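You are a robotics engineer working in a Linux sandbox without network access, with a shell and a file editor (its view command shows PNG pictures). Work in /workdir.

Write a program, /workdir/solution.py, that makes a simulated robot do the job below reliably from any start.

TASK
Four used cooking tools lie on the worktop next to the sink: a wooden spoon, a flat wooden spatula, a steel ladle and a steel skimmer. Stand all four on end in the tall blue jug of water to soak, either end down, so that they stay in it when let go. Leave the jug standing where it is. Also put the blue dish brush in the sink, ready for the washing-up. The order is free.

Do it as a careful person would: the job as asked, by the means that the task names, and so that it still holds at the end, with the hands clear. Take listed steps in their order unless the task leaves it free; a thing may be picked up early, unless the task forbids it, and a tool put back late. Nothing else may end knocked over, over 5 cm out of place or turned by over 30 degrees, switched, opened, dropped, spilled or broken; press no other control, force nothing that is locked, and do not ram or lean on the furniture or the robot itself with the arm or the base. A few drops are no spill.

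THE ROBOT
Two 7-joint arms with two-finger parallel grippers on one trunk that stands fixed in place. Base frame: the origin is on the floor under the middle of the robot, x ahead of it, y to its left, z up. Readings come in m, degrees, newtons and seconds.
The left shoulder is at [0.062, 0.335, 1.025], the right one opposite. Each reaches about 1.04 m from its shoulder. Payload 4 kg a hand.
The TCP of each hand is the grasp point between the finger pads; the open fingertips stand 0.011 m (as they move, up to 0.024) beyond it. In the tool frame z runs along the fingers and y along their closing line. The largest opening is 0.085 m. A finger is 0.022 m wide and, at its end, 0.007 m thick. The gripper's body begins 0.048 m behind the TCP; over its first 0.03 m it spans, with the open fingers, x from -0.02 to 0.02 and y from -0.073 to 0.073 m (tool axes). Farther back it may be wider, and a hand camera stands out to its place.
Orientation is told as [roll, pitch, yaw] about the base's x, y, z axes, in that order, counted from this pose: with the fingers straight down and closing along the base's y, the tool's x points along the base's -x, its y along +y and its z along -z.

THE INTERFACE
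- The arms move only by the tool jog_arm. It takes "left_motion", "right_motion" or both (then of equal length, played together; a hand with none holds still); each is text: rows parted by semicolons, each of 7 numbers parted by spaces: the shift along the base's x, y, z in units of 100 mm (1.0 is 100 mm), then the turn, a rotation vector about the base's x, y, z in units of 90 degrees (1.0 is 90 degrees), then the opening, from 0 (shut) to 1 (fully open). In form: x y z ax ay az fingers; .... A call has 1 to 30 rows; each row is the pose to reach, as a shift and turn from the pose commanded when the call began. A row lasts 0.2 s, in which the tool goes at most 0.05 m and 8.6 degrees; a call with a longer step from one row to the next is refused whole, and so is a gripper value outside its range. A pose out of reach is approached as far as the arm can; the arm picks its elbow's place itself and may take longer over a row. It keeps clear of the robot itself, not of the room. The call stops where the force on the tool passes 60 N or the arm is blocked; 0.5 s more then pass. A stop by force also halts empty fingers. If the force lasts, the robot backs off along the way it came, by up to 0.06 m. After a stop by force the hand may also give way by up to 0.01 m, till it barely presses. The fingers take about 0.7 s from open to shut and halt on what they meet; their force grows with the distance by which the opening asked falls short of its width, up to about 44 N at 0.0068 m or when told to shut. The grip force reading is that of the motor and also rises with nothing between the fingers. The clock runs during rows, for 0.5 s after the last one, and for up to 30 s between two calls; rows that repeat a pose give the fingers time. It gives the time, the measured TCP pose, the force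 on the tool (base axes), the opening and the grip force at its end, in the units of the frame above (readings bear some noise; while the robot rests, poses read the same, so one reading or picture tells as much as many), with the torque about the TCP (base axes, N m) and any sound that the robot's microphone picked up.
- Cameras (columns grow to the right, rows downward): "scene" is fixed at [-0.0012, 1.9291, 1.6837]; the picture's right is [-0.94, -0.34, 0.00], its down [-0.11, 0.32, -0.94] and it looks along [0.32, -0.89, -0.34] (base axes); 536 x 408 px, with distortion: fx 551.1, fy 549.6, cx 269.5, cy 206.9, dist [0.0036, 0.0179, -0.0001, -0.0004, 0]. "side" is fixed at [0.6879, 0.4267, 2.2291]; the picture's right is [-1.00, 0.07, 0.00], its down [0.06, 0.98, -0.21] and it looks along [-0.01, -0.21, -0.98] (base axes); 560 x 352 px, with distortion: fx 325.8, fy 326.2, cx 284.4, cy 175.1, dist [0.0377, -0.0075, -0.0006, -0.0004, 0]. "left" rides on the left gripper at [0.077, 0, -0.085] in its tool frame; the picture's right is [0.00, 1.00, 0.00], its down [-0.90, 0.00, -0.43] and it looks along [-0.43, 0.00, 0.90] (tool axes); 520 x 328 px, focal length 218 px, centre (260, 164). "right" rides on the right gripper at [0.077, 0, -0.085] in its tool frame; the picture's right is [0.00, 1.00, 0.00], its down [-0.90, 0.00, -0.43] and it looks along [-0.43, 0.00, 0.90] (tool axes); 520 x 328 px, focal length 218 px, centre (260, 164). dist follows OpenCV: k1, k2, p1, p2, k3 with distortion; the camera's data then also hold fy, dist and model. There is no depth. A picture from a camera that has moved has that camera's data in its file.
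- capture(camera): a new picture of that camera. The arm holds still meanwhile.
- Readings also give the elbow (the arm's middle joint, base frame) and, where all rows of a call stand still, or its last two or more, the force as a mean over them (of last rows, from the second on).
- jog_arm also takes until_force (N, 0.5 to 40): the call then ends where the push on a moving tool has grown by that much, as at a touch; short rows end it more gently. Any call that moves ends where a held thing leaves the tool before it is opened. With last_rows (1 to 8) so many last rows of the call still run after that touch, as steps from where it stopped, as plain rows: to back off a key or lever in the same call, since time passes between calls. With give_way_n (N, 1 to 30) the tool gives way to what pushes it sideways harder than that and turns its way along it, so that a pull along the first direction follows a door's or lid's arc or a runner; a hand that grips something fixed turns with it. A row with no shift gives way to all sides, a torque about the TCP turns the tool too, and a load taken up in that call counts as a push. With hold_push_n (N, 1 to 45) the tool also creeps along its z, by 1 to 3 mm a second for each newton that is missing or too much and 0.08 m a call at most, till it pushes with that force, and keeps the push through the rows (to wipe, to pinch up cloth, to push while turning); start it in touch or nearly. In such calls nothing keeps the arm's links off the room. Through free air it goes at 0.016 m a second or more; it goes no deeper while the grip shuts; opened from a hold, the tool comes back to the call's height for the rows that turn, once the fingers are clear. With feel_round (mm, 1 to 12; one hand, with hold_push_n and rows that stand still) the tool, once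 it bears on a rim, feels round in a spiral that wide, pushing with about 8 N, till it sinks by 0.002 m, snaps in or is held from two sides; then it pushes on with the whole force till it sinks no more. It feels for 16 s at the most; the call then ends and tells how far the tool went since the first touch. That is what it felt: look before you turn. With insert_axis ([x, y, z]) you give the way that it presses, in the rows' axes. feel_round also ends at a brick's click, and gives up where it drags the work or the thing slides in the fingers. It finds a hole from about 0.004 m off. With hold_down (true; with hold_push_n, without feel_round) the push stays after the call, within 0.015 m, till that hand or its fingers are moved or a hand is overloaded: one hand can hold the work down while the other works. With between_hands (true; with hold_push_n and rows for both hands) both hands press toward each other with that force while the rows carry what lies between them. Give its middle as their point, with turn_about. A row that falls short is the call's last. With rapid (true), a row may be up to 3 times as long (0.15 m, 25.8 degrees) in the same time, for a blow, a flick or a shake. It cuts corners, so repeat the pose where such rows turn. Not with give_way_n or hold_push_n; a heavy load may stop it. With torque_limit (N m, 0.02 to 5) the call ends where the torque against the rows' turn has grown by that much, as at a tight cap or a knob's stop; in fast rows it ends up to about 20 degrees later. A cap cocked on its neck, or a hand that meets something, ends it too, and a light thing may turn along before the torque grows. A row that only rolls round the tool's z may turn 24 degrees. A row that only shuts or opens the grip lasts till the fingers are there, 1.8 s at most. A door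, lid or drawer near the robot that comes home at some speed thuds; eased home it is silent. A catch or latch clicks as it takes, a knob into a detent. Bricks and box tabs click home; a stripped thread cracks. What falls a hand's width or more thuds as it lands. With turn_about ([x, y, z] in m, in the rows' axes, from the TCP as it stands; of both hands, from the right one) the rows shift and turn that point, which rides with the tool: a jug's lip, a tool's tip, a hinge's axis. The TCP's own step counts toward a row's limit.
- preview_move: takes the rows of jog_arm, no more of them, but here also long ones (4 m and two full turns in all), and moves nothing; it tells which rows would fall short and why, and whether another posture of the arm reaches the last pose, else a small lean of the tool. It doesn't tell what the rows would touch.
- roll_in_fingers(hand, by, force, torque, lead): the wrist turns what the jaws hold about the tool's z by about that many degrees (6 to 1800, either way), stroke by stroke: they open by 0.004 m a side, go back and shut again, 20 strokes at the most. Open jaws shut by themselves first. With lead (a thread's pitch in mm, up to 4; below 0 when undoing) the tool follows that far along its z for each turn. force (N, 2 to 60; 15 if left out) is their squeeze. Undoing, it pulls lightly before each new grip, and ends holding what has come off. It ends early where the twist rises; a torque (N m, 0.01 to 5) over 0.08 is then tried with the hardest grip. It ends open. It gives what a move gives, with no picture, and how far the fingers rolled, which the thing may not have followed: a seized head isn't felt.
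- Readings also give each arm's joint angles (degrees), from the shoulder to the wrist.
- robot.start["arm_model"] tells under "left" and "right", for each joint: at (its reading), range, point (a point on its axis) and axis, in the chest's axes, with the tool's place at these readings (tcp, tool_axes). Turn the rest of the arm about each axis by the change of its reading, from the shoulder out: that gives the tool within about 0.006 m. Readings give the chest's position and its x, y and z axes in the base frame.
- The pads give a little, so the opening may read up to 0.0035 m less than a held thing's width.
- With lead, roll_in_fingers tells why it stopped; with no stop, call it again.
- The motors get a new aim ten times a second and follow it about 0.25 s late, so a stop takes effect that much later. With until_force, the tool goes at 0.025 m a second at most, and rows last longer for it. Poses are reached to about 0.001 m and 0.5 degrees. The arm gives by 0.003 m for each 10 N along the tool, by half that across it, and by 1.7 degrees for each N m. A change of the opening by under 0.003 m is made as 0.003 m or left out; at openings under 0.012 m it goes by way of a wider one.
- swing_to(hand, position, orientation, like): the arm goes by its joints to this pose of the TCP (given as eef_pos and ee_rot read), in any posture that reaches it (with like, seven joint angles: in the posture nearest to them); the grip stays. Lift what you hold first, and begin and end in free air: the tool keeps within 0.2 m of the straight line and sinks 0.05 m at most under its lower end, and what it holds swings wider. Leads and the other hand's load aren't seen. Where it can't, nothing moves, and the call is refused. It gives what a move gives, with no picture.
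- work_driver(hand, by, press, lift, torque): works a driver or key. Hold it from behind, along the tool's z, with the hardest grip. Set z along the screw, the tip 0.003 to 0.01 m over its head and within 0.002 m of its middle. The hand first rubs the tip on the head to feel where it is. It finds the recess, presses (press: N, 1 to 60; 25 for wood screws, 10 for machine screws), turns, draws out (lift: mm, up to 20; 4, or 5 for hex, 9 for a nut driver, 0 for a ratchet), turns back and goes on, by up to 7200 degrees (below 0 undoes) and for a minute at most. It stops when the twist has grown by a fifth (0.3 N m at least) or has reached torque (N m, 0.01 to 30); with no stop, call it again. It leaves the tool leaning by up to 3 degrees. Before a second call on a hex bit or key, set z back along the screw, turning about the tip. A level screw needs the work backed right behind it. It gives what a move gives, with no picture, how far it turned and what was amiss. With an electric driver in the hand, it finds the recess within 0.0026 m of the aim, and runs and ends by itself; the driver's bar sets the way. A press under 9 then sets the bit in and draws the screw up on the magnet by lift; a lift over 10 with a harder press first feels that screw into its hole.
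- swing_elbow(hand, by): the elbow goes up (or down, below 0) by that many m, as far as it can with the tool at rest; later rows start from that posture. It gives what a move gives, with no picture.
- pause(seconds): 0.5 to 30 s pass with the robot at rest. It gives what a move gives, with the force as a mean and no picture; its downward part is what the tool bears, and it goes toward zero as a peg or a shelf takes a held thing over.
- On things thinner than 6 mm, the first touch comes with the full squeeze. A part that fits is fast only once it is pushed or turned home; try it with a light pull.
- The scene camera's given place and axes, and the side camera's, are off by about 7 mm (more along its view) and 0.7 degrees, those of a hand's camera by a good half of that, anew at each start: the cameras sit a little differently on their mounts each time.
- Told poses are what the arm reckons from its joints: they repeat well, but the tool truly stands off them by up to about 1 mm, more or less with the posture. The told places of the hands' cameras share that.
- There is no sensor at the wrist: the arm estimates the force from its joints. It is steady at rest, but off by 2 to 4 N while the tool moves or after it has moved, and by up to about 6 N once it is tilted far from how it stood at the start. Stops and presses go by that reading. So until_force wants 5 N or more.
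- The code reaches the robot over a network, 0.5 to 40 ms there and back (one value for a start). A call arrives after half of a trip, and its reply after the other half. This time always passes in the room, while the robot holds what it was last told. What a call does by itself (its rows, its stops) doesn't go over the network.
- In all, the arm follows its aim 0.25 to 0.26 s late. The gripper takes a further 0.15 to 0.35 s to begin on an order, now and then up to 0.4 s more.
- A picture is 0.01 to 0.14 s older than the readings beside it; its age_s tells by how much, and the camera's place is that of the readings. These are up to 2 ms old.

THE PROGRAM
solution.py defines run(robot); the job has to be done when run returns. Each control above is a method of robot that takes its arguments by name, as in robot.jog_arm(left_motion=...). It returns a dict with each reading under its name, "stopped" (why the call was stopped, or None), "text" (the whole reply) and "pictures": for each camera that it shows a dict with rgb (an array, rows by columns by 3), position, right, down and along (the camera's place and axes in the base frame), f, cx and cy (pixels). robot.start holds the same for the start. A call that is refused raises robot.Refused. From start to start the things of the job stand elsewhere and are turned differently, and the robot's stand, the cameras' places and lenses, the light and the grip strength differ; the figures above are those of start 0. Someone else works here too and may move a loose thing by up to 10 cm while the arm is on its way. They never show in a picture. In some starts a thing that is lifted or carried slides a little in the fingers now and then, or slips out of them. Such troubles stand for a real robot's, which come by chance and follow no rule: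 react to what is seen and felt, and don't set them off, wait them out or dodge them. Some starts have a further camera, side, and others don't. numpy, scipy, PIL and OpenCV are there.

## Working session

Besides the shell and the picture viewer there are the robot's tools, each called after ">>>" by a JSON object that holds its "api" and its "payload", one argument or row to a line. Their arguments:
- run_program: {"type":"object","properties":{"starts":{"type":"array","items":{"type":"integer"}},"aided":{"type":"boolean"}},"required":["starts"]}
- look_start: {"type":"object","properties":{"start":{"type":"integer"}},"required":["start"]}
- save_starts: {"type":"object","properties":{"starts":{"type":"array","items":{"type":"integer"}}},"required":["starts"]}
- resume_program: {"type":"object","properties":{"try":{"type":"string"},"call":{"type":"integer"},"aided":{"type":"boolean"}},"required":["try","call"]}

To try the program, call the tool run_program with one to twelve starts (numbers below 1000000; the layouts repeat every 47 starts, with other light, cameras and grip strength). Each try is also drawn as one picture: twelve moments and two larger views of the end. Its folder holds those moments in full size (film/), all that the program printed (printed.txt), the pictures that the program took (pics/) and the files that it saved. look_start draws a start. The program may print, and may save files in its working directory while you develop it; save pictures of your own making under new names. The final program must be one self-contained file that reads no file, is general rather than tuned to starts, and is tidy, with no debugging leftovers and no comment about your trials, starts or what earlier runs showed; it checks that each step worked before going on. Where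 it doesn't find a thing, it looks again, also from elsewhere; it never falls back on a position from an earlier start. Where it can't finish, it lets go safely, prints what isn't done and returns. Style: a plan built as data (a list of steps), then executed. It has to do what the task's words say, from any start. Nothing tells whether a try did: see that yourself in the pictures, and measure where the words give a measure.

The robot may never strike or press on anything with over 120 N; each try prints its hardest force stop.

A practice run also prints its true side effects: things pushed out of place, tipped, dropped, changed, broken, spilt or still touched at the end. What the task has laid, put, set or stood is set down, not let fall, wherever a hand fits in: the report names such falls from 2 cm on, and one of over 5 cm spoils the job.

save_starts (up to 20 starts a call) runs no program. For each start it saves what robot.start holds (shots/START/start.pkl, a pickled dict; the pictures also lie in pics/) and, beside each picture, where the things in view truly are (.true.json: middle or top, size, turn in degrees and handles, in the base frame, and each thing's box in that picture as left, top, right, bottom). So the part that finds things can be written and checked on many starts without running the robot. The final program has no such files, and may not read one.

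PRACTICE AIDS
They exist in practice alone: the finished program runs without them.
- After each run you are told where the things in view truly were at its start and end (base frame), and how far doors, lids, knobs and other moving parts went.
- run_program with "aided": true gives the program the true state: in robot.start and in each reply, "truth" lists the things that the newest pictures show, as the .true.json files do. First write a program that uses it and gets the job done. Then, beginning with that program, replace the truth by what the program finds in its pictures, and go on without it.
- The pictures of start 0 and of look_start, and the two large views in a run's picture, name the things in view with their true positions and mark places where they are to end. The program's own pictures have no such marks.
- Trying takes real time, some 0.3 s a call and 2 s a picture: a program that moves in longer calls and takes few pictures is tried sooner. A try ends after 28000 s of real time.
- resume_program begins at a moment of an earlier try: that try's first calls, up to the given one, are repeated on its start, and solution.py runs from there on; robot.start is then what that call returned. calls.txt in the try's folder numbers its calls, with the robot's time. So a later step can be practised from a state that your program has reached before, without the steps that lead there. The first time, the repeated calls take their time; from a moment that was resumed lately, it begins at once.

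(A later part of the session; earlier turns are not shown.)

```bash
cd /workdir; cat dev/build.sh; cat dev/wrap.py; cat src/a_head.py
```

```text
#!/bin/bash
cd /workdir; python3 - <<'PY'
import glob
open('/tmp/final.py','w').write('\n\n\n'.join(open(f).read().strip('\n') for f in sorted(glob.glob('src/[a-h]_*.py')))+'\n')
PY
if [ "$1" = final ]; then cp /tmp/final.py solution.py; else cat /tmp/final.py dev/wrap.py > solution.py; fi
python3 -c "import ast;ast.parse(open('/workdir/solution.py').read())"; wc -l solution.py

# ======== development wrapper: logging only ========
import pickle, time, sys, traceback
np.set_printoptions(precision=3,suppress=True,linewidth=200)
BYNAME = {t.name: t for t in THINGS}
def true_pose(t):
    n=t['name']
    if n=='sink bowl inside': return frame([*t['top'][:2],0],turn(UP,t['yaw']+90))
    if n=='enamel jug': return frame([*t['centre'][:2],t['foot_top_z'][0]],turn(UP,t['yaw']))@frame([-0.025,0,0])
    if n=='dish brush': return frame([*t['centre'][:2],t['centre'][2]-0.02],turn(UP,t['yaw']))@frame([-0.125,0,0])
    th=BYNAME[n]
    return frame(t['centre'],turn(UP,t['yaw']+90)@turn(EY,-(t['tilt']-90)))@frame([-th.length/2,0,0])
class Spy:
    def __init__(s,r):
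        s.r=r; s.start=r.start; s.Refused=r.Refused; s.T={t['name']:t for t in r.start.get('truth',[])}; s.n=0; s.calls=0; s.t=0; s.job=None; s.lines=open('log.txt','w'); s.raw=open('raw.txt','w')
    def __getattr__(s,name):
        f=getattr(s.r,name)
        def call(**k):
            s.calls+=1
            try: rep=f(**k)
            except s.r.Refused as e:
                log('   REFUSED',name,str(e)[:150],k.get('like') and np.round(k['like']),s.job.busy and s.job.busy.joints); raise
            s.t=rep.get('t',s.t); s.last=rep
            sd=k.get('hand') or k.get('camera') or ('left' if 'left_motion' in k else 'right')
            if name in('jog_arm','swing_to'): print(s.calls,name[:5],sd[0],'n%d'%(k.get(sd+'_motion','').count(';')+1),k.get('until_force',''),rep[sd+'_eef_pos'],'F',rep[sd+'_wrist_force'],'w',rep[sd+'_gripper_width'],rep[sd+'_grasp_force'],np.round(rep[sd+'_joint angles']).astype(int),'|',rep['text'].split('\n')[0][:330],file=s.raw,flush=True)
            if rep.get('stopped') and 'until_force' not in k: log('   stop',name,rep['stopped'][:90])
            if name=='capture':
                s.n+=1; old=dict(s.T); s.T.update({t['name']:t for t in rep.get('truth') or []}); j=s.job
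                for n,t in s.T.items():
                    th=BYNAME.get(n)
                    if n in old and 'centre' in t and not(j.grasp and j.grasp.thing is th) and th not in j.world.soaking and np.linalg.norm(np.subtract(t['centre'],old[n]['centre']))>0.004 and (th is None or th in j.world.lying):
                        log('   (truth: %s'%n,old[n]['centre'],'->',t['centre'],t.get('yaw'),t.get('tilt'),')')
                fr=[f.name for f in traceback.extract_stack() if f.name in TAGS]; tag=TAGS[fr[-1]] if fr else 'pic'
                if s.thing is not None: tag+='_'+s.thing.name.split()[-1]
                w=j.world
                pickle.dump(dict(pictures=rep['pictures'],truth=s.T,tag=tag,poses={a.side:(a.pose,a.width) for a in j.arms},joints={a.side:a.joints for a in j.arms},mounts={a.side:a.mount for a in j.arms},
                    world=dict(kitchen=w.kitchen,jug=w.jug,clutter=w.clutter,lying={t.name:p for t,p in w.lying.items()},soaking={t.name:p for t,p in w.soaking.items()}),hold=j.grasp and j.grasp.hold),open('cap_%03d_%s.pkl'%(s.n,tag),'wb'))
            return rep
        return call
TAGS=dict(survey='far',scan='near',look_into_jug='check',look_into_sink='sink',look_closely='look',confirm='hover',stand_in_jug='stand',insert='via')
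def log(*a): print('%4d %5.0f p%-3d'%(SPY.calls,SPY.t,SPY.n),*a,file=SPY.lines,flush=True)
def spy(owner,name,after=None,before=None):
    f=getattr(owner,name) if owner is not None else globals()[name]
    def g(*a,**k):
        if before: before(*a,**k)
        t0=time.process_time()
        try: r=f(*a,**k)
        except Trouble as e:
            if name in('advance','survey','rest','lay'): log('TROUBLE in',name,e)
            raise
        if after:
            try: after(r,time.process_time()-t0,*a,**k)
            except Exception: log('logerr',name,traceback.format_exc()[-300:])
        return r
    if owner is None: globals()[name]=g
    else: setattr(owner,name,g)
def off(pose,th,mid=None):
    if pose is None: return 'None'
    if th.name not in SPY.T: return carry(pose,th.length/2*EX)
    t=SPY.T[th.name]; c=np.array([th.length/2,0,0.02 if th is BRUSH else 0])
    return '%s yaw%.0f tilt%d'%(np.round(1000*pose[:3,:3].T@(t['centre']-carry(pose,c))),(t['yaw']+(0 if th is BRUSH else 90)-bearing(pose[:3,0])+90)%180-90,t['tilt'])
def short(th): return th.name.split()[-1]
def a_lying(r,dt,views,thing,world,search=True):
    if thing is SPY.thing or SPY.thing is None or search: log('  lying',short(thing),'search' if search else '',off(r,thing),'' if r is None else 'c%.2f'%clearness([v.without(world.cover(thing)) for v in views],thing,r),'%.1fs'%dt)
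spy(None,'find_lying',a_lying)
spy(None,'still_lies',lambda r,dt,v,t,w,s: log('  still',r,off(w.lying[t],t)))
def perr(P,n,pt=np.zeros(3)):
    if P is None or n not in SPY.T: return P if P is None else P[:2,3]
    d=np.linalg.inv(true_pose(SPY.T[n]))@P; return np.round(np.r_[(carry(d,pt)-pt)[:2]*1000,bearing(d[:3,0])],1)
spy(None,'find_kitchen',lambda r,dt,v: log('  kitchen',perr(r,'sink bowl inside',np.array([0,-0.6,0])),'%.1fs'%dt))
spy(None,'find_jug',lambda r,dt,v,w,k: log('  jug',perr(r,'enamel jug'),'' if r is None else 'c%.2f'%clearness(v,JUG,r,0.6,1.0,2)))
spy(None,'lies_in_sink',lambda r,dt,v,t,w: log('  in sink',r))
spy(None,'jug_is_below',lambda r,dt,v,w: log('  below',r))
spy(None,'find_soaking',lambda r,dt,v,t,w,p,h: log('  soaking',short(t),off(r,t),'' if r is None else 'az%.0f'%bearing(r[:3,0])))
spy(None,'find_hold',lambda r,dt,v,g: log('  hold',off(g.arm.pose@g.hold,g.thing),'->',off(None if r is None else g.arm.pose@r,g.thing)))
spy(Planner,'next_move',lambda r,dt,s,th: log('  move',short(th),r[0].arm.side,np.round(r[0].way,2),'' if r[1] is None else 'relay to %s'%s.world.local(r[1][:3,3]),'%.1fs'%dt))
def a_ins(r,dt,s,arm,tool,hold,blocked=(),quick=False):
    if not quick: log('  insertion',None if r is None else 'az%.0f lean%.0f risk%.1f'%(bearing((r[-1]@hold)[:3,0]),np.degrees(np.arccos((r[-1]@hold)[2,0])),s.insertion_risk(tool,hold,r)),'%.1fs'%dt)
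spy(Planner,'insertion',a_ins)
spy(Planner,'route',lambda r,dt,s,arm,goal,load: (r is None or len(r)>1) and log('  route',r and len(r),arm.joints.round(),goal.round(),len(load)>0,'%.1fs'%dt))
spy(Planner,'way_up',lambda r,dt,*a: r is None and log('  no way up'))
spy(Job,'feel',lambda r,dt,s,arm,poses,step: r and log('  felt',np.round(1000*(arm.pose-poses[-1])[:3,3]),SPY.last[arm.side+'_wrist_force']))
spy(Job,'take',lambda r,dt,s,g: log('  taken w',g.arm.width,SPY.last[g.arm.side+'_grasp_force']))
spy(Job,'insert',lambda r,dt,s,p: log('  inserted',r,s.busy.joints.round()))
spy(Job,'advance',lambda r,dt,s,th: log('advance',short(th),r),lambda s,th: setattr(SPY,'thing',th))
spy(Job,'search',None,lambda s,th: log('SEARCH',short(th)))
spy(Job,'lay')
spy(Arm,'can_glide',lambda r,dt,s,p: r or log('  cannot glide',SPY.last['text'][:200],s.joints.round()))
_init=Job.__init__
def init(s,robot): _init(s,robot); robot.job=s
Job.__init__=init
_run=run
def run(robot):
    global SPY
    SPY=Spy(robot); SPY.thing=None; t0=time.process_time()
    _run(SPY)
    log('END cpu %.0fs'%(time.process_time()-t0))
    L=open('log.txt').read().splitlines(); print('calls',SPY.calls,'pics',SPY.n,'t',SPY.t,'troubles:',dict(__import__('collections').Counter(l.split('TROUBLE in ')[1].replace('advance ','').replace('the ','').replace('wooden ','')[:34] for l in L if 'TROUBLE' in l)))
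"""Stand four cooking tools in the blue jug and put the dish brush in the sink.

The hands' cameras find the sink, the jug and the things by fitting known outlines to their pictures. Each tool is
pinched by its handle, swung upright, lowered loop first until it is felt on the jug's floor, and leant on the rim.
Lengths are in metres, angles in degrees; a pose is a 4 by 4 matrix; a ball is a row of x, y, z and its radius.
"""
import contextlib
import copy
import itertools
from dataclasses import dataclass

import cv2
import numpy as np
from scipy import optimize
from scipy.spatial.transform import Rotation

EX, EY, UP = np.eye(3)
FINGERS_DOWN = np.diag([-1.0, 1.0, -1.0])


class Trouble(Exception):
    """A step could not be done as planned."""


class NoWay(Trouble):
    """As things lie now, there is no plan for a step."""


# ---------------------------------------------------------------- geometry

def unit(v):
    return v / np.linalg.norm(v, axis=-1, keepdims=True)


def heading(degrees):
    """Level unit vector(s) at this angle from the x axis."""
    a = np.radians(degrees)
    return np.stack([np.cos(a), np.sin(a), np.zeros_like(a)], -1)


def bearing(v):
    return np.degrees(np.arctan2(v[1], v[0]))


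def wrap(degrees):
    return (degrees + 180.0) % 360.0 - 180.0


def turn(axis, degrees):
    return Rotation.from_rotvec(np.multiply.outer(np.radians(degrees), axis)).as_matrix()


def facing(yaw, tilt):
    """The axes of a hand with its camera on top, tilted up from fingers down toward this bearing."""
    return turn(UP, yaw) @ turn(EY, -tilt) @ turn(UP, 180) @ FINGERS_DOWN


def frame(position, axes=np.eye(3)):
    pose = np.eye(4)
    pose[:3, :3], pose[:3, 3] = axes, position
    return pose


def shifted(pose, shift):
    return frame(pose[:3, 3] + shift, pose[:3, :3])


def carry(pose, points):
    """Points given in a frame (or in each of a stack of frames), told in its parent."""
    if np.ndim(points) == 1:
        return pose[..., :3, :3] @ points + pose[..., :3, 3]
    return points @ np.swapaxes(pose[..., :3, :3], -1, -2) + pose[..., None, :3, 3]


def difference(a, b):
    """Shift and rotation vector that lead from pose a to pose b."""
    return b[:3, 3] - a[:3, 3], Rotation.from_matrix(b[:3, :3] @ a[:3, :3].T).as_rotvec()


def between(a, b, step, step_degrees):
    """Evenly spaced poses after a, up to b."""
    shift, spin = difference(a, b)
    n = int(max(1, np.ceil(np.linalg.norm(shift) / step), np.ceil(np.degrees(np.linalg.norm(spin)) / step_degrees)))
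    return [frame(a[:3, 3] + shift * k / n, Rotation.from_rotvec(spin * k / n).as_matrix() @ a[:3, :3])
            for k in range(1, n + 1)]


def beads(a, b, radius, spacing=None):
    """Balls that fill the rod from a to b."""
    n = int(np.ceil(np.linalg.norm(np.subtract(b, a)) / (spacing or 1.2 * radius))) + 1
    return np.c_[np.linspace(a, b, n), np.full(n, radius)]


def carry_balls(pose, balls):
    return np.c_[carry(pose, balls[:, :3]), balls[:, 3]]


def pieces(points, length):
    """A line through the points, cut into pieces of about this length, with four points on each."""
    run = np.append(0, np.cumsum(np.linalg.norm(np.diff(points, axis=0), axis=1)))
    n = 4 * max(1, round(run[-1] / length))
    stations = (np.arange(n) + 0.5) / n * run[-1]
    return np.stack([np.interp(stations, run, v) for v in np.transpose(points)], -1).reshape(-1, 4, 3)


def arc(centre, x_radius, y_radius, first, last):
    return centre + heading(np.linspace(first, last, 40)) * [x_radius, y_radius, 0]


def silhouette(points, eye):
    """The closed line round a convex body's points, counterclockwise as seen from the eye."""
    sight = unit(eye - points.mean(0))
    across = unit(np.cross(sight, EX))
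    flat = (points - eye) @ np.c_[np.cross(across, sight), across] / ((eye - points) @ sight)[:, None]
    hull = cv2.convexHull(1000 * flat.astype(np.float32), returnPoints=False).ravel()
    return points[np.append(hull, hull[0])]
```

```bash
cd /workdir; cat src/h_job.py
```

```text
# ---------------------------------------------------------------- doing the job

THINGS = (BRUSH, SPATULA, SPOON, LADLE, SKIMMER)
ATTEMPTS = 12
TOUCH = 6.0      # the push, in newtons, that counts as a touch
EMPTY = 0.004    # fingers that shut farther than this hold nothing
# Views that cover the worktop, in the kitchen's frame: x and y of the spot, yaw and tilt of the hand, distance.
SCAN = ((-0.1, -0.42, 60, 15, 0.32), (0, -0.6, 0, 15, 0.38), (-0.12, -0.8, -60, 15, 0.32), (0.14, -0.66, 0, 45, 0.42))
SCAN_TWISTS = (0, 35, -35)


class Eyes:
    """Takes pictures with the hands' cameras and keeps the world up to date with them."""

    def __init__(self, robot, world, arms):
        self.robot, self.world = robot, world
        self.album = {arm: [] for arm in arms}
        self.matches = {arm: [] for arm in arms}

    def picture(self, arm):
        return View(self.robot.capture(camera=arm.side)["pictures"][arm.side], arm)

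    def learn(self, view):
        """Use the first views of the worktop to calibrate their camera."""
        album, matches = self.album[view.arm], self.matches[view.arm]
        if len(album) < 9:
            spots = carry(self.world.kitchen, level_grid((11, 13), 0.05).reshape(-1, 3) + [0, -0.65, WORKTOP])
            matches += [(earlier, view, speck_pairs(earlier, view, spots)) for earlier in album]
            album.append(view)
            calibrate(view.arm, matches)

    def update_jug(self, views, afresh=False):
        pose = find_jug(views, self.world, None if afresh else self.world.jug)
        if pose is not None:
            shift = 0 if self.world.jug is None else (pose - self.world.jug)[:3, 3]
            self.world.soaking = {tool: shifted(place, shift) for tool, place in self.world.soaking.items()}
            self.world.jug = pose
        return pose is not None

    def update_lying(self, views, thing, **options):
        pose = find_lying(views, thing, self.world, **options)
        if pose is not None:
            self.world.lying[thing] = pose
        return pose is not None

    def update_neighbours(self, views, but):
        """Follow the other things that lie in full view."""
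        for thing, pose in list(self.world.lying.items()):
            if thing != but and clearness(views, thing, pose, 0.8) > 0:
                if not self.update_lying(views, thing, search=False):
                    self.update_lying(views, thing)

    def update_soaking(self, views, tool):
        """Tells whether this tool shows in the jug, and follows the others there."""
        world = self.world
        alike = [other for other in world.soaking if other.material == tool.material]
        all_round = leaning(world.jug, np.outer(range(0, 360, 90), [1, 0, 1]))
        guesses = [world.soaking[tool]] if tool in world.soaking else all_round
        poses = [pose for guess in guesses if (pose := find_soaking(views, tool, world, guess, alike)) is not None]
        if poses:
            world.soaking[tool] = poses[0]
        for other, guess in world.soaking.items():
            pose = None if other is tool else find_soaking(views, other, world, guess, world.soaking)
            world.soaking[other] = guess if pose is None else pose
        return bool(poses)

    def update_hold(self, view, grasp):
        hold = find_hold(view, grasp)
        if hold is not None:
            grasp.hold = hold


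class Job:
    """The steps of the plan. Each raises Trouble where it cannot show that it has worked."""

    def __init__(self, robot):
        self.robot = robot
        self.arms = [Arm(robot, side) for side in ("left", "right")]
        self.world = World()
        self.planner = Planner(self.world, self.arms)
        self.eyes = Eyes(robot, self.world, self.arms)
        self.busy = None      # the arm that is out over the worktop
        self.grasp = None     # what it holds
        self.trail = []       # the poses by which it has carried that
        self.handled = set()
        self.doubted = []     # places that a last look has not borne out

    # -- moving

    def load(self, arm):
        holds = self.grasp is not None and self.grasp.arm is arm
        return carry_balls(self.grasp.hold, self.grasp.thing.balls) if holds else NOTHING

    def check(self, arm, stopped=None):
        if len(self.load(arm)) and arm.width < EMPTY:
            raise Trouble("the %s slipped out of the fingers" % self.grasp.thing.name)
        if stopped:
            raise Trouble("the %s arm was stopped" % arm.side)

    def glide(self, arm, poses, **options):
        stopped = arm.glide(poses, **options)
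        self.check(arm, stopped or np.linalg.norm((arm.pose - poses[-1])[:3, 3]) > 0.01)

    def feel(self, arm, poses, step):
        """Go through the poses until the hand meets something; tells whether it did."""
        stopped = arm.glide(poses, step=step, until_force=TOUCH)
        self.check(arm)
        return stopped is not None

    def lower(self, arm, poses, slack):
        """Go down through the poses, twice going on after a stop; tells whether the last is reached within a slack."""
        for _ in range(3):
            self.feel(arm, [pose for pose in poses[:-1] if pose[2, 3] < arm.pose[2, 3]] + [poses[-1]], 0.005)
            if arm.pose[2, 3] < poses[-1][2, 3] + slack:
                return True
        return False

    def follow(self, arm, route, goal):
        """Swing along a route to the goal pose; False if the arm has taken another posture on the way."""
        stops = [stop for a, b in zip([arm.joints, *route], route) for stop in arm.stages(a, b)]
        for joints, pose in zip(stops, [*arm.forward(np.array(stops))[1][:-1], goal]):
            try:
                stopped = arm.swing(pose, joints)
            except self.robot.Refused:
                _, way = arm.forward(np.linspace(arm.joints, joints, 6)[1:-1])
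                stopped = arm.glide([*way, pose], step=0.02, step_degrees=4.0)
            self.check(arm, stopped)
            if np.abs(arm.joints - joints).max() > 25 and pose is not goal:
                return False
        return np.linalg.norm((arm.pose - goal)[:3, 3]) < 0.01

    def travel(self, arm, poses):
        """Go to the first of the poses, in a posture that suits the others."""
        for _ in range(4):
            postures = self.planner.postures(arm, poses)
            route = None if postures is None else self.planner.route(arm, postures[0], self.load(arm))
            if route is None:
                break
            if self.follow(arm, route, poses[0]):
                return
        raise Trouble("the %s arm finds no clear way" % arm.side)

    def convey(self, arm, poses):
        """Carry through the poses in one gentle move, or else by swings from one to the next."""
        if arm.can_glide(poses):
            self.check(arm, arm.glide(poses, step=0.02, step_degrees=5.0))
        else:
            for k in range(len(poses) - 1):
                self.travel(arm, poses[k:])
        if np.linalg.norm((arm.pose - poses[-1])[:3]) > 0.05:
            self.travel(arm, poses[-1:])

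    def outlook(self, arm, outward):
        """A pose high in front of the shoulder, turned outward by so many degrees, that overlooks the room."""
        yaw = outward * np.sign(arm.shoulder[1])
        return frame(arm.shoulder * [1, 1, 0] + 0.38 * heading(yaw) + 1.33 * UP, facing(yaw, 62))

    def engage(self, arm):
        """Let one arm work, or none, with the other out of its way."""
        if self.busy not in (None, arm):
            self.travel(self.busy, [self.outlook(self.busy, 30)])
        self.busy = arm

    def withdraw(self, arm):
        """Draw the empty hand out into free air."""
        poses = [lifted(arm, arm.pose, 0.06), back_off(arm.pose, 0.06), back_off(arm.pose, 0.1)]
        if self.planner.hand_gap([arm.pose], arm.width) < 0.03:
            gaps = [self.planner.hand_gap(between(arm.pose, pose, 0.03, 90), arm.width) for pose in poses]
            arm.glide([poses[np.argmax(gaps)]], step=0.012)

    # -- looking

    def look_at(self, arm, target, distance, axes):
        """A list with one view of the target; empty where the arm cannot get one."""
        self.engage(arm)
        if arm.opening < 0.085:
            self.withdraw(arm)
            arm.set_fingers(0.085)
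        pose = self.planner.vantage(arm, target, distance, axes)
        try:
            if pose is None:
                return []
            self.travel(arm, [pose])
        except Trouble:
            return []
        return [self.eyes.picture(arm)]

    def scan(self, twist=0):
        """Views that cover the worktop."""
        arm = self.planner.nearest_arm(self.world.spot(0.1, -0.68) if self.world.jug is None else self.world.jug[:3, 3])
        ahead = bearing(self.world.kitchen[:3, 0]) + twist
        views = [view for x, y, yaw, tilt, distance in SCAN
                 for view in self.look_at(arm, self.world.spot(x, y), distance, facing(ahead + yaw, tilt))]
        if not views:
            raise Trouble("the worktop cannot be looked over")
        for view in views:
            self.eyes.learn(view)
        return views

    def look_into_jug(self, aside=0):
        jug = self.world.jug[:3, 3]
        arm = self.planner.nearest_arm(jug)
        return self.look_at(arm, jug + 0.21 * UP, 0.3, facing(bearing(jug - arm.shoulder) + aside, 78))

    def look_into_sink(self, aside):
        sink = self.world.spot(-0.02, 0, SINK_FLOOR)
        arm = self.planner.nearest_arm(sink)
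        return self.look_at(arm, sink, 0.42, facing(bearing(sink - arm.shoulder) + aside, 40))

    def survey(self):
        """Find the sink, the worktop, the jug and all that lies about."""
        world, views = self.world, []
        for turns in ((-5, 30), (-35, 60)):
            for arm, outward in itertools.product(self.arms, turns):
                self.travel(arm, [self.outlook(arm, outward)])
                views.append(self.eyes.picture(arm))
            world.kitchen = find_kitchen(views)
            if world.kitchen is not None and self.eyes.update_jug(views):
                break
        if world.kitchen is None:
            raise Trouble("the sink is not to be seen")
        for view in views:
            self.eyes.learn(view)
        for twist in SCAN_TWISTS:
            near = self.scan(twist)
            views += near
            world.kitchen = fit_level(views, KITCHEN, world.kitchen, (0.006, 0.006), 0.5)[0]
            if self.eyes.update_jug(views, afresh=True):
                break
        if world.jug is None:
            raise Trouble("the jug is not to be seen")
        world.clutter = find_sponge(views, world)
        for thing in THINGS:
            self.eyes.update_lying(near, thing)

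    def search(self, thing):
        """Look everywhere for a thing that is not where it was expected; tells whether it is at its goal."""
        world = self.world
        world.lying.pop(thing, None)
        for twist in SCAN_TWISTS:
            views = self.scan(twist)
            self.eyes.update_jug(views)
            self.eyes.update_neighbours(views, thing)
            if self.eyes.update_lying(views, thing):
                return False
            if thing in world.soaking:
                return True
        if self.shows_at_goal(thing):
            return True
        raise NoWay("the %s is not to be seen" % thing.name)

    def shows_at_goal(self, thing):
        """Look, from several sides if need be, whether the brush lies in the sink or a tool stands in the jug."""
        look = self.look_into_sink if thing is BRUSH else self.look_into_jug
        for views in filter(None, map(look, (0, 30, -30))):
            if lies_in_sink(views, thing, self.world) if thing is BRUSH else self.eyes.update_soaking(views, thing):
                return True
        return False

    def look_closely(self, grasp):
        """Tells whether the thing lies in plain view at or near the place of the grasp."""
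        thing = grasp.thing
        middle = carry(self.world.lying[thing], thing.spine(0.58 * thing.length))
        views = self.look_at(grasp.arm, middle, 0.25, grasp.pose[:3, :3])
        if not views:
            return False
        self.eyes.learn(views[0])
        found = self.eyes.update_lying(views, thing)
        self.eyes.update_neighbours(views, thing)
        return found

    def confirm(self, arm, pose, test, *arguments):
        """Test a last view before the fingers shut or open. A place that has been found anew is not doubted twice."""
        place = pose[:3, 3]
        if any(np.linalg.norm(place - other) < 0.008 for other in self.doubted):
            return True
        if test(self.eyes.picture(arm), *arguments):
            return True
        self.doubted.append(place)
        return False

    # -- picking up and putting down

    def take(self, grasp):
        arm, thing, world = grasp.arm, grasp.thing, self.world
        approach = [lifted(arm, grasp.pose, LIFT + 0.005), lifted(arm, grasp.pose, 0.025),
                    shifted(grasp.pose, 0.004 * UP)]
        arm.set_fingers(grasp.opening)
        self.travel(arm, [*approach, *grasp.onward])
        if not self.confirm(arm, grasp.pose, still_lies, thing, world, grasp.way[0]):
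            raise Trouble("the %s is not where it was" % thing.name)
        if not self.lower(arm, approach[1:], 0.006):
            raise Trouble("something is in the way of the fingers")
        if grasp.floor_gap < 0.003:
            self.feel(arm, [shifted(grasp.pose, -0.008 * UP)], 0.0012)
        else:
            self.feel(arm, [grasp.pose], 0.002)
        arm.set_fingers(0.0)
        if not 0.65 < arm.width / thing.handle_width < 1.3:
            arm.set_fingers(grasp.opening)
            raise Trouble("the fingers missed the %s" % thing.name)
        grasp.hold = np.linalg.inv(arm.pose) @ grasp.pose @ grasp.hold
        grasp.hold[1, 3] -= carry(grasp.hold, thing.spine(grasp.way[0]))[1]
        grasp.pose = arm.pose
        self.grasp, self.trail = grasp, []
        self.handled.add(thing)
        del world.lying[thing]
        self.glide(arm, [lifted(arm, arm.pose, 0.025), lifted(arm, arm.pose, LIFT)], step=0.01)

    def let_go(self, opening):
        arm, self.grasp = self.grasp.arm, None
        arm.set_fingers(opening)

    def set_down(self, poses):
        """Lower what is held through the poses until it rests, let go and go back up."""
        grasp, arm = self.grasp, self.grasp.arm
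        self.travel(arm, poses)
        if not self.lower(arm, [*poses[1:-1], shifted(poses[-1], 0.012 * UP)], 0.018):
            self.glide(arm, [poses[0]], step=0.012)
            raise Trouble("something is in the way of the %s" % grasp.thing.name)
        self.feel(arm, [shifted(poses[-1], -0.032 * UP)], 0.0015)
        self.glide(arm, [shifted(arm.pose, 0.0015 * UP)])
        place = arm.pose @ grasp.hold
        self.let_go(min(grasp.opening, 0.05))
        self.glide(arm, poses[-2::-1], step=0.012)
        return place

    def lay(self, pose):
        """Lay what is held on the worktop, at this TCP pose."""
        thing, arm = self.grasp.thing, self.grasp.arm
        place = self.set_down([lifted(arm, pose, LIFT), lifted(arm, pose, 0.025), pose])
        self.world.lying[thing] = frame([*place[:2, 3], WORKTOP + thing.rest], turn(UP, bearing(place[:3, 0])))

    def put_in_sink(self):
        poses = self.planner.sink_placement(self.grasp.arm, self.grasp.hold)
        if poses is None:
            raise Trouble("there is no room in the sink")
        self.set_down(poses)

    def stand_in_jug(self):
        grasp, arm, tool = self.grasp, self.grasp.arm, self.grasp.thing
        self.trail = [arm.pose, *grasp.onward]
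        self.convey(arm, grasp.onward)
        view = self.eyes.picture(arm)
        self.eyes.update_hold(view, grasp)
        self.eyes.update_jug([view.without(carry_balls(arm.pose, self.load(arm)))])
        blocked = []
        for _ in range(4):
            poses = self.planner.insertion(arm, tool, grasp.hold, blocked)
            if poses is None:
                break
            places = poses @ grasp.hold
            if self.insert(places):
                return
            blocked.append(bearing(places[-1, :3, 0]))
        raise Trouble("the %s does not go into the jug" % tool.name)

    def insert(self, places):
        """Take the held tool through these places into the jug and let go; False if it is back out for lack of room."""
        grasp, arm = self.grasp, self.grasp.arm
        poses = places @ np.linalg.inv(grasp.hold)
        way = self.planner.way_up(arm, poses[0], self.load(arm))
        if way is not None:
            self.convey(arm, way)
        if way is None or not arm.can_glide(poses):
            self.travel(arm, poses)
        self.eyes.update_hold(self.eyes.picture(arm), grasp)
        near, entry, inside, bottom, leant = places @ np.linalg.inv(grasp.hold)
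        self.glide(arm, [near, entry], step=0.012)
        if not self.lower(arm, [inside, shifted(bottom, 0.012 * UP)], 0.013):
            self.glide(arm, [inside, entry, near] if arm.pose[2, 3] < inside[2, 3] else [entry, near], step=0.008)
            return False
        if not self.confirm(arm, self.world.jug, jug_is_below, self.world):
            self.glide(arm, [inside, entry, near], step=0.008)
            raise Trouble("the jug is not where it was")
        self.feel(arm, [shifted(bottom, -0.012 * UP)], 0.0012)
        height = arm.pose[2, 3] - bottom[2, 3]
        self.world.soaking[grasp.thing] = places[-1]
        self.feel(arm, [shifted(pose, (height + 0.002) * UP) for pose in (bottom, leant)], 0.004)
        self.let_go(0.032)
        self.glide(arm, [back_off(arm.pose, 0.05), back_off(arm.pose, 0.11)], step=0.01)
        return True

    def recover(self):
        """After trouble: lay down what is still held, and get the hand clear."""
        arm = self.busy
        if self.grasp is not None and arm.width > EMPTY:
            try:
                if self.trail and arm.pose[2, 0] > 0.5:
                    self.travel(arm, self.trail[::-1])
                    self.convey(arm, self.trail[-2::-1])
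                self.lay(self.grasp.pose)
            except (Trouble, self.robot.Refused):
                if self.grasp is not None and arm.width > EMPTY:
                    arm.glide([shifted(arm.pose, -0.4 * UP)], step=0.005, until_force=TOUCH)
        if self.grasp is not None:
            self.let_go(0.04)
        if arm is not None:
            self.withdraw(arm)

    # -- the steps

    def advance(self, thing):
        """One move that takes a thing to its goal or to a handier place; tells whether it is seen at its goal."""
        world = self.world
        lost = thing not in world.lying
        if lost and self.search(thing):
            return True
        if thing not in self.handled and world.is_pinned(thing):
            raise NoWay("another tool lies on the %s" % thing.name)
        if thing is not BRUSH and not any(self.eyes.update_jug(look()) for look in (self.look_into_jug, self.scan)):
            raise Trouble("the jug is not to be seen")
        grasp, _ = self.planner.next_move(thing)
        if not self.look_closely(grasp) and (thing in world.soaking or not lost):
            del world.lying[thing]
            return thing in world.soaking
        world.soaking.pop(thing, None)
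        grasp, spot = self.planner.next_move(thing)
        self.engage(grasp.arm)
        self.take(grasp)
        if spot is not None:
            self.lay(spot @ np.linalg.inv(grasp.hold))
            return False
        if thing is BRUSH:
            self.put_in_sink()
        else:
            self.stand_in_jug()
        return self.shows_at_goal(thing)

    def bring(self, thing):
        """Take a thing to its goal, trying anew after a miss or a slip."""
        if self.world.jug is None:
            raise Trouble("the worktop has not been made out")
        last = Trouble("the %s is not seen at its goal" % thing.name)
        for _ in range(ATTEMPTS):
            try:
                if self.advance(thing):
                    return
            except NoWay:
                raise
            except (Trouble, self.robot.Refused) as trouble:
                last = trouble
                self.recover()
        raise Trouble(str(last))

    def rest(self):
        self.recover()
        self.engage(None)


PLAN = [
    ("look over the worktop", Job.survey, ()),
    ("put the dish brush in the sink", Job.bring, (BRUSH,)),
    ("stand the wooden spatula in the jug", Job.bring, (SPATULA,)),
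    ("stand the ladle in the jug", Job.bring, (LADLE,)),
    ("stand the skimmer in the jug", Job.bring, (SKIMMER,)),
    ("stand the wooden spoon in the jug", Job.bring, (SPOON,)),
    ("take the hands clear", Job.rest, ()),
]


def run(robot):
    """Work through the plan. A step for which there is no way yet waits until a later one has made room."""
    job, waiting, undone = Job(robot), list(PLAN), {}
    while PLAN[-1] in waiting:
        for step in waiting:
            words, action, arguments = step
            try:
                action(job, *arguments)
                undone.pop(words, None)
            except (Trouble, robot.Refused) as trouble:
                undone[words] = trouble
                if isinstance(trouble, NoWay):
                    continue
            waiting.remove(step)
            break
    for words, trouble in undone.items():
        print("Not done: %s (%s)." % (words, trouble))
```

```bash
cd /workdir; dev/build.sh
```

```text
1886 solution.py
```

>>> {"api": "run_program", "payload": {
  "starts": [24,25,26,27,28,29,47,49,51,64],
  "aided": true
}}

```text
start 24: the program ran to its end; ended at 375 s after 164 calls; force stops 0; side effects: none; picture: runs/016_start24/film.png
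truly, at the start (base frame, m): wooden spoon middle [0.667, -0.022, 0.904], turned 0.0 degrees; enamel jug middle [0.863, -0.401, 0.995], turned -71.0 degrees; wooden spatula middle [0.557, -0.077, 0.904], turned 0.0 degrees; ladle middle [0.675, -0.399, 0.913], turned 158.0 degrees; skimmer middle [0.577, -0.358, 0.902], turned 0.0 degrees; dish brush middle [0.871, -0.044, 0.92], turned 109.0 degrees; sink bowl inside top [0.767, 0.39, 0.73], turned -90.0 degrees
truly, at the end (base frame, m): wooden spoon middle [0.85, -0.4, 1.05], turned -124.0 degrees; enamel jug middle [0.862, -0.401, 0.995], turned -72.0 degrees; wooden spatula middle [0.884, -0.38, 1.057], turned -96.0 degrees; ladle middle [0.871, -0.395, 1.053], turned -107.0 degrees; skimmer middle [0.868, -0.355, 1.062], turned -86.0 degrees; dish brush middle [0.759, 0.391, 0.75], turned -135.0 degrees; sink bowl inside top [0.767, 0.39, 0.73], turned -90.0 degrees
truly, parts that move: tap lever turns from 0 (shut) to 40 (open) degrees: -0 at the start, -0 to -0 on the way, -0 at the end; tap spout turns from 0 (shut) to 60 (open) degrees: 0 at the start, 0 to 0 on the way, 0 at the end; sink unit cupboard door turns from 0 (shut) to 94 (open) degrees: 0 at the start, 0 to 0 on the way, 0 at the end
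calls 164 pics 39 t 374.6 troubles: {}

start 25: the program ran to its end; ended at 389 s after 168 calls; force stops 0; side effects: none; picture: runs/016_start25/film.png
truly, at the start (base frame, m): wooden spoon middle [0.667, -0.022, 0.904], turned 0.0 degrees; enamel jug middle [0.892, -0.361, 0.995], turned 27.0 degrees; wooden spatula middle [0.557, -0.077, 0.904], turned 0.0 degrees; ladle middle [0.675, -0.399, 0.913], turned 158.0 degrees; skimmer middle [0.577, -0.358, 0.902], turned 0.0 degrees; dish brush middle [0.839, -0.179, 0.92], turned 179.0 degrees; sink bowl inside top [0.767, 0.39, 0.73], turned -90.0 degrees
truly, at the end (base frame, m): wooden spoon middle [0.869, -0.356, 1.051], turned -22.0 degrees; enamel jug middle [0.892, -0.361, 0.995], turned 27.0 degrees; wooden spatula middle [0.896, -0.374, 1.053], turned -103.0 degrees; ladle middle [0.886, -0.35, 1.052], turned -51.0 degrees; skimmer middle [0.866, -0.345, 1.061], turned -14.0 degrees; dish brush middle [0.777, 0.383, 0.75], turned 134.0 degrees; sink bowl inside top [0.767, 0.39, 0.73], turned -90.0 degrees
truly, parts that move: tap lever turns from 0 (shut) to 40 (open) degrees: -0 at the start, -0 to -0 on the way, -0 at the end; tap spout turns from 0 (shut) to 60 (open) degrees: 0 at the start, 0 to 0 on the way, 0 at the end; sink unit cupboard door turns from 0 (shut) to 94 (open) degrees: 0 at the start, 0 to 0 on the way, 0 at the end
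calls 168 pics 39 t 388.7 troubles: {}

start 26: the program ran to its end; ended at 549 s after 250 calls; force stops 0; side effects: none; picture: runs/016_start26/film.png
truly, at the start (base frame, m): wooden spoon middle [0.667, 0.078, 0.904], turned 0.0 degrees; enamel jug middle [0.977, -0.334, 0.995], turned -30.0 degrees; wooden spatula middle [0.557, 0.023, 0.904], turned 0.0 degrees; ladle middle [0.675, -0.299, 0.913], turned 158.0 degrees; skimmer middle [0.577, -0.258, 0.902], turned 0.0 degrees; dish brush middle [0.946, -0.085, 0.92], turned -80.0 degrees; sink bowl inside top [0.767, 0.49, 0.73], turned -90.0 degrees
truly, at the end (base frame, m): wooden spoon middle [0.965, -0.317, 1.053], turned 97.0 degrees; enamel jug middle [0.977, -0.334, 0.995], turned -29.0 degrees; wooden spatula middle [0.985, -0.318, 1.056], turned -81.0 degrees; ladle middle [0.972, -0.303, 1.051], turned -25.0 degrees; skimmer middle [0.974, -0.34, 1.062], turned -89.0 degrees; dish brush middle [0.765, 0.41, 0.75], turned 30.0 degrees; sink bowl inside top [0.767, 0.49, 0.73], turned -90.0 degrees
truly, parts that move: tap lever turns from 0 (shut) to 40 (open) degrees: -0 at the start, -0 to -0 on the way, -0 at the end; tap spout turns from 0 (shut) to 60 (open) degrees: 0 at the start, 0 to 0 on the way, 0 at the end; sink unit cupboard door turns from 0 (shut) to 94 (open) degrees: 0 at the start, 0 to 0 on the way, 0 at the end
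calls 250 pics 58 t 548.6 troubles: {'spatula slipped out of fingers': 1, 'spoon slipped out of fingers': 1}

start 27: the program ran to its end; ended at 592 s after 266 calls; force stops 0; side effects: none; picture: runs/016_start27/film.png
truly, at the start (base frame, m): wooden spoon middle [0.717, 0.078, 0.904], turned 0.0 degrees; enamel jug middle [0.961, -0.134, 0.995], turned 1.0 degrees; wooden spatula middle [0.607, 0.023, 0.904], turned 0.0 degrees; ladle middle [0.725, -0.299, 0.913], turned 158.0 degrees; skimmer middle [0.627, -0.258, 0.902], turned 0.0 degrees; dish brush middle [0.977, -0.011, 0.92], turned -10.0 degrees; sink bowl inside top [0.817, 0.49, 0.73], turned -90.0 degrees
truly, at the end (base frame, m): wooden spoon middle [0.94, -0.134, 1.054], turned -53.0 degrees; enamel jug middle [0.961, -0.134, 0.995], turned 1.0 degrees; wooden spatula middle [0.963, -0.136, 1.055], turned -84.0 degrees; ladle middle [0.951, -0.153, 1.052], turned -105.0 degrees; skimmer middle [0.928, -0.109, 1.063], turned -48.0 degrees; dish brush middle [0.811, 0.404, 0.75], turned 30.0 degrees; sink bowl inside top [0.817, 0.49, 0.73], turned -90.0 degrees
truly, parts that move: tap lever turns from 0 (shut) to 40 (open) degrees: -0 at the start, -0 to -0 on the way, -0 at the end; tap spout turns from 0 (shut) to 60 (open) degrees: 0 at the start, 0 to 0 on the way, 0 at the end
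calls 266 pics 65 t 592.2 troubles: {'skimmer slipped out of fingers': 1, 'spoon slipped out of fingers': 1}

start 28: the program ran to its end; ended at 433 s after 186 calls; force stops 0; side effects: none; picture: runs/016_start28/film.png
truly, at the start (base frame, m): wooden spoon middle [0.667, 0.078, 0.904], turned 0.0 degrees; enamel jug middle [0.937, -0.301, 0.995], turned 110.0 degrees; wooden spatula middle [0.557, 0.023, 0.904], turned 0.0 degrees; ladle middle [0.675, -0.299, 0.913], turned 158.0 degrees; skimmer middle [0.577, -0.258, 0.902], turned 0.0 degrees; dish brush middle [0.845, -0.009, 0.92], turned 7.0 degrees; sink bowl inside top [0.767, 0.49, 0.73], turned -90.0 degrees
truly, at the end (base frame, m): wooden spoon middle [0.952, -0.32, 1.053], turned -71.0 degrees; enamel jug middle [0.937, -0.301, 0.995], turned 110.0 degrees; wooden spatula middle [0.974, -0.319, 1.055], turned -92.0 degrees; ladle middle [0.961, -0.305, 1.051], turned -41.0 degrees; skimmer middle [0.966, -0.34, 1.062], turned -83.0 degrees; dish brush middle [0.732, 0.488, 0.75], turned 76.0 degrees; sink bowl inside top [0.767, 0.49, 0.73], turned -90.0 degrees
truly, parts that move: tap lever turns from 0 (shut) to 40 (open) degrees: -0 at the start, -0 to -0 on the way, -0 at the end; tap spout turns from 0 (shut) to 60 (open) degrees: 0 at the start, 0 to 0 on the way, 0 at the end
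calls 186 pics 42 t 432.6 troubles: {}

start 29: the program ran to its end; ended at 376 s after 168 calls; force stops 0; side effects: none; picture: runs/016_start29/film.png
truly, at the start (base frame, m): wooden spoon middle [0.667, 0.028, 0.904], turned 0.0 degrees; enamel jug middle [0.897, -0.325, 0.995], turned 76.0 degrees; wooden spatula middle [0.557, -0.027, 0.904], turned 0.0 degrees; ladle middle [0.675, -0.349, 0.913], turned 158.0 degrees; skimmer middle [0.577, -0.308, 0.902], turned 0.0 degrees; dish brush middle [0.814, 0.08, 0.92], turned 112.0 degrees; sink bowl inside top [0.767, 0.44, 0.73], turned -90.0 degrees
truly, at the end (base frame, m): wooden spoon middle [0.894, -0.337, 1.051], turned -36.0 degrees; enamel jug middle [0.897, -0.325, 0.995], turned 76.0 degrees; wooden spatula middle [0.917, -0.349, 1.053], turned -104.0 degrees; ladle middle [0.908, -0.328, 1.052], turned -56.0 degrees; skimmer middle [0.89, -0.323, 1.062], turned -32.0 degrees; dish brush middle [0.771, 0.316, 0.75], turned 165.0 degrees; sink bowl inside top [0.767, 0.44, 0.73], turned -90.0 degrees
truly, parts that move: tap lever turns from 0 (shut) to 40 (open) degrees: -0 at the start, -0 to -0 on the way, -0 at the end; tap spout turns from 0 (shut) to 60 (open) degrees: 0 at the start, 0 to 0 on the way, 0 at the end; right sink unit sink cupboard door turns from 0 (shut) to 94 (open) degrees: 0 at the start, 0 to 0 on the way, 0 at the end; sink unit cupboard door turns from 0 (shut) to 94 (open) degrees: 0 at the start, 0 to 0 on the way, 0 at the end
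calls 168 pics 40 t 376.1 troubles: {}

start 47: the program ran to its end; ended at 582 s after 246 calls; force stops 0; side effects: none; picture: runs/016_start47/film.png
truly, at the start (base frame, m): wooden spoon middle [0.667, 0.228, 0.904], turned 0.0 degrees; enamel jug middle [1.03, -0.081, 0.995], turned 43.0 degrees; wooden spatula middle [0.557, 0.173, 0.904], turned 0.0 degrees; ladle middle [0.675, -0.149, 0.913], turned 158.0 degrees; skimmer middle [0.577, -0.108, 0.902], turned 0.0 degrees; dish brush middle [0.838, 0.209, 0.92], turned -104.0 degrees; sink bowl inside top [0.767, 0.64, 0.73], turned -90.0 degrees
truly, at the end (base frame, m): wooden spoon middle [0.997, -0.082, 1.05], turned -83.0 degrees; enamel jug middle [1.031, -0.081, 0.995], turned 42.0 degrees; wooden spatula middle [1.034, -0.108, 1.053], turned -139.0 degrees; ladle middle [1.02, -0.122, 1.051], turned -170.0 degrees; skimmer middle [1.041, -0.091, 1.067], turned -109.0 degrees; dish brush middle [0.734, 0.642, 0.75], turned -122.0 degrees; sink bowl inside top [0.767, 0.64, 0.73], turned -90.0 degrees
truly, parts that move: tap lever turns from 0 (shut) to 40 (open) degrees: -0 at the start, -0 to -0 on the way, -0 at the end; tap spout turns from 0 (shut) to 60 (open) degrees: 0 at the start, 0 to 0 on the way, 0 at the end
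calls 246 pics 57 t 581.6 troubles: {'there is no way to take spatula': 1, 'spatula is not where it was': 2, 'spoon slipped out of fingers': 1}

start 49: the program ran to its end; ended at 398 s after 175 calls; force stops 0; side effects: none; picture: runs/016_start49/film.png
truly, at the start (base frame, m): wooden spoon middle [0.667, 0.028, 0.904], turned 0.0 degrees; enamel jug middle [0.945, -0.245, 0.995], turned 153.0 degrees; wooden spatula middle [0.557, -0.027, 0.904], turned 0.0 degrees; ladle middle [0.675, -0.349, 0.913], turned 158.0 degrees; skimmer middle [0.577, -0.308, 0.902], turned 0.0 degrees; dish brush middle [0.877, 0.075, 0.921], turned -80.0 degrees; sink bowl inside top [0.767, 0.44, 0.73], turned -90.0 degrees
truly, at the end (base frame, m): wooden spoon middle [0.987, -0.256, 1.053], turned -99.0 degrees; enamel jug middle [0.945, -0.245, 0.995], turned 153.0 degrees; wooden spatula middle [0.995, -0.258, 1.054], turned -77.0 degrees; ladle middle [0.968, -0.284, 1.053], turned -167.0 degrees; skimmer middle [0.946, -0.273, 1.061], turned -40.0 degrees; dish brush middle [0.777, 0.357, 0.75], turned 10.0 degrees; sink bowl inside top [0.767, 0.44, 0.73], turned -90.0 degrees
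truly, parts that move: tap lever turns from 0 (shut) to 40 (open) degrees: -0 at the start, -0 to -0 on the way, -0 at the end; tap spout turns from 0 (shut) to 60 (open) degrees: 0 at the start, 0 to 0 on the way, 0 at the end
calls 175 pics 41 t 397.7 troubles: {}

start 51: the program ran to its end; ended at 472 s after 212 calls; force stops 0; side effects: none; picture: runs/016_start51/film.png
truly, at the start (base frame, m): wooden spoon middle [0.717, 0.028, 0.904], turned 0.0 degrees; enamel jug middle [0.988, -0.096, 0.995], turned -76.0 degrees; wooden spatula middle [0.607, -0.027, 0.904], turned 0.0 degrees; ladle middle [0.725, -0.349, 0.913], turned 158.0 degrees; skimmer middle [0.627, -0.308, 0.902], turned 0.0 degrees; dish brush middle [0.861, 0.038, 0.92], turned 87.0 degrees; sink bowl inside top [0.817, 0.44, 0.73], turned -90.0 degrees
truly, at the end (base frame, m): wooden spoon middle [0.971, -0.054, 1.049], turned -17.0 degrees; enamel jug middle [0.989, -0.096, 0.995], turned -78.0 degrees; wooden spatula middle [1.007, -0.06, 1.053], turned -84.0 degrees; ladle middle [0.987, -0.046, 1.053], turned -54.0 degrees; skimmer middle [0.994, -0.055, 1.065], turned -35.0 degrees; dish brush middle [0.787, 0.452, 0.75], turned -120.0 degrees; sink bowl inside top [0.817, 0.44, 0.73], turned -90.0 degrees
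truly, parts that move: tap spout turns from 0 (shut) to 60 (open) degrees: 0 at the start, 0 to 0 on the way, 0 at the end; tap lever turns from 0 (shut) to 40 (open) degrees: -0 at the start, -0 to -0 on the way, -0 at the end
calls 212 pics 44 t 471.5 troubles: {'something is in way of dish brush': 1}

start 64: the program ran to its end; ended at 383 s after 169 calls; force stops 0; side effects: none; picture: runs/016_start64/film.png
truly, at the start (base frame, m): wooden spoon middle [0.667, -0.022, 0.904], turned 0.0 degrees; enamel jug middle [0.918, -0.128, 0.995], turned -10.0 degrees; wooden spatula middle [0.557, -0.077, 0.904], turned 0.0 degrees; ladle middle [0.675, -0.399, 0.913], turned 158.0 degrees; skimmer middle [0.577, -0.358, 0.902], turned 0.0 degrees; dish brush middle [0.951, 0.081, 0.92], turned 176.0 degrees; sink bowl inside top [0.767, 0.39, 0.73], turned -90.0 degrees; tap spout middle [0.924, 0.39, 1.172], turned to 0.0 degrees (shut 0.0, open 60.0)
truly, at the end (base frame, m): wooden spoon middle [0.91, -0.12, 1.051], turned -35.0 degrees; enamel jug middle [0.918, -0.128, 0.995], turned -10.0 degrees; wooden spatula middle [0.919, -0.116, 1.053], turned -90.0 degrees; ladle middle [0.904, -0.099, 1.052], turned -37.0 degrees; skimmer middle [0.886, -0.099, 1.062], turned -17.0 degrees; dish brush middle [0.73, 0.396, 0.75], turned -120.0 degrees; sink bowl inside top [0.767, 0.39, 0.73], turned -90.0 degrees
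truly, parts that move: tap spout turns from 0 (shut) to 60 (open) degrees: 0 at the start, 0 to 0 on the way, 0 at the end; salt box lid turns from 0 (shut) to 75 (open) degrees: -0 at the start, -0 to -0 on the way, -0 at the end; tap lever turns from 0 (shut) to 40 (open) degrees: -0 at the start, -0 to -0 on the way, -0 at the end; right sink unit sink cupboard door turns from 0 (shut) to 94 (open) degrees: 0 at the start, 0 to 0 on the way, 0 at the end; sink unit cupboard door turns from 0 (shut) to 94 (open) degrees: 0 at the start, 0 to 0 on the way, 0 at the end
calls 169 pics 39 t 382.6 troubles: {}
```

```bash
cd /workdir; grep -n "below False\|TROUBLE\|REFUSED\|route None\|logerr\|truth:\|stop \|SEARCH\|no way\|cannot" runs/016_*/log.txt | cut -c1-220; grep -L "Not done" runs/016_*/printed.txt | wc -l
```

```text
runs/016_start26/log.txt:19:  40    95 p11     (truth: dish brush [0.946, -0.085, 0.92] -> [0.776, -0.127, 0.92] -55.0 0 )
runs/016_start26/log.txt:35:  74   171 p16     stop jog_arm stopped in row 16 (right hand): the held thing left the tool; the commanded pose is now th
runs/016_start26/log.txt:36:  74   171 p16  TROUBLE in advance the wooden spatula slipped out of the fingers
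runs/016_start26/log.txt:37:  75   173 p16  SEARCH spatula
runs/016_start26/log.txt:98: 197   431 p45     (truth: wooden spoon [0.668, 0.077, 0.904] -> [0.585, -0.045, 0.904] 0.0 91 )
runs/016_start26/log.txt:106: 209   456 p47     stop jog_arm stopped in row 14 (right hand): the held thing left the tool; the commanded pose is now th
runs/016_start26/log.txt:107: 209   456 p47  TROUBLE in advance the wooden spoon slipped out of the fingers
runs/016_start26/log.txt:108: 210   458 p47  SEARCH spoon
runs/016_start27/log.txt:17:  37    89 p11     (truth: dish brush [0.977, -0.011, 0.92] -> [0.872, 0.039, 0.92] -22.0 4 )
runs/016_start27/log.txt:70: 141   313 p32  TROUBLE in advance the skimmer slipped out of the fingers
runs/016_start27/log.txt:71: 143   317 p32  SEARCH skimmer
runs/016_start27/log.txt:94: 194   433 p49     (truth: wooden spoon [0.717, 0.078, 0.904] -> [0.596, -0.047, 0.904] 0.0 91 )
runs/016_start27/log.txt:102: 206   458 p51     stop jog_arm stopped in row 17 (right hand): the held thing left the tool; the commanded pose is now th
runs/016_start27/log.txt:103: 206   458 p51  TROUBLE in advance the wooden spoon slipped out of the fingers
runs/016_start27/log.txt:104: 207   460 p51  SEARCH spoon
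runs/016_start27/log.txt:116: 237   526 p59     (truth: wooden spoon [0.747, 0.05, 0.904] -> [0.598, -0.087, 0.904] -5.0 91 )
runs/016_start28/log.txt:78: 157   364 p36     (truth: wooden spoon [0.667, 0.078, 0.904] -> [0.546, -0.005, 0.904] 0.0 91 )
runs/016_start47/log.txt:19:  44   109 p12  TROUBLE in advance there is no way to take the wooden spatula
runs/016_start47/log.txt:40:  82   204 p22  TROUBLE in advance the wooden spatula is not where it was
runs/016_start47/log.txt:49: 104   264 p25     (truth: wooden spatula [0.557, 0.173, 0.904] -> [0.663, -0.18, 0.902] -20.0 90 )
runs/016_start47/log.txt:55: 110   277 p27  TROUBLE in advance the wooden spatula is not where it was
runs/016_start47/log.txt:69: 141   351 p33     (truth: small copper pan [1.085, -0.08, 1.318] -> [1.091, -0.078, 1.319] -65.0 1 )
runs/016_start47/log.txt:87: 171   416 p40     (truth: small copper pan [1.091, -0.078, 1.319] -> [1.101, -0.081, 1.318] -93.0 2 )
runs/016_start47/log.txt:101: 193   469 p44     (truth: wooden spoon [0.667, 0.228, 0.904] -> [0.545, 0.022, 0.904] 0.0 91 )
runs/016_start47/log.txt:109: 205   492 p46     stop jog_arm stopped in row 6 (right hand): the held thing left the tool; the commanded pose is now the
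runs/016_start47/log.txt:110: 205   492 p46  TROUBLE in advance the wooden spoon slipped out of the fingers
runs/016_start47/log.txt:111: 206   494 p46  SEARCH spoon
runs/016_start49/log.txt:85: 160   359 p38    no way up
runs/016_start51/log.txt:18:  37    86 p10  TROUBLE in advance something is in the way of the dish brush
runs/016_start51/log.txt:22:  48   103 p11     (truth: dish brush [0.861, 0.038, 0.92] -> [0.864, 0.035, 0.92] 105.0 4 )
runs/016_start51/log.txt:89: 182   403 p38     (truth: wooden spoon [0.717, 0.028, 0.904] -> [0.604, -0.094, 0.904] 0.0 91 )
10
```

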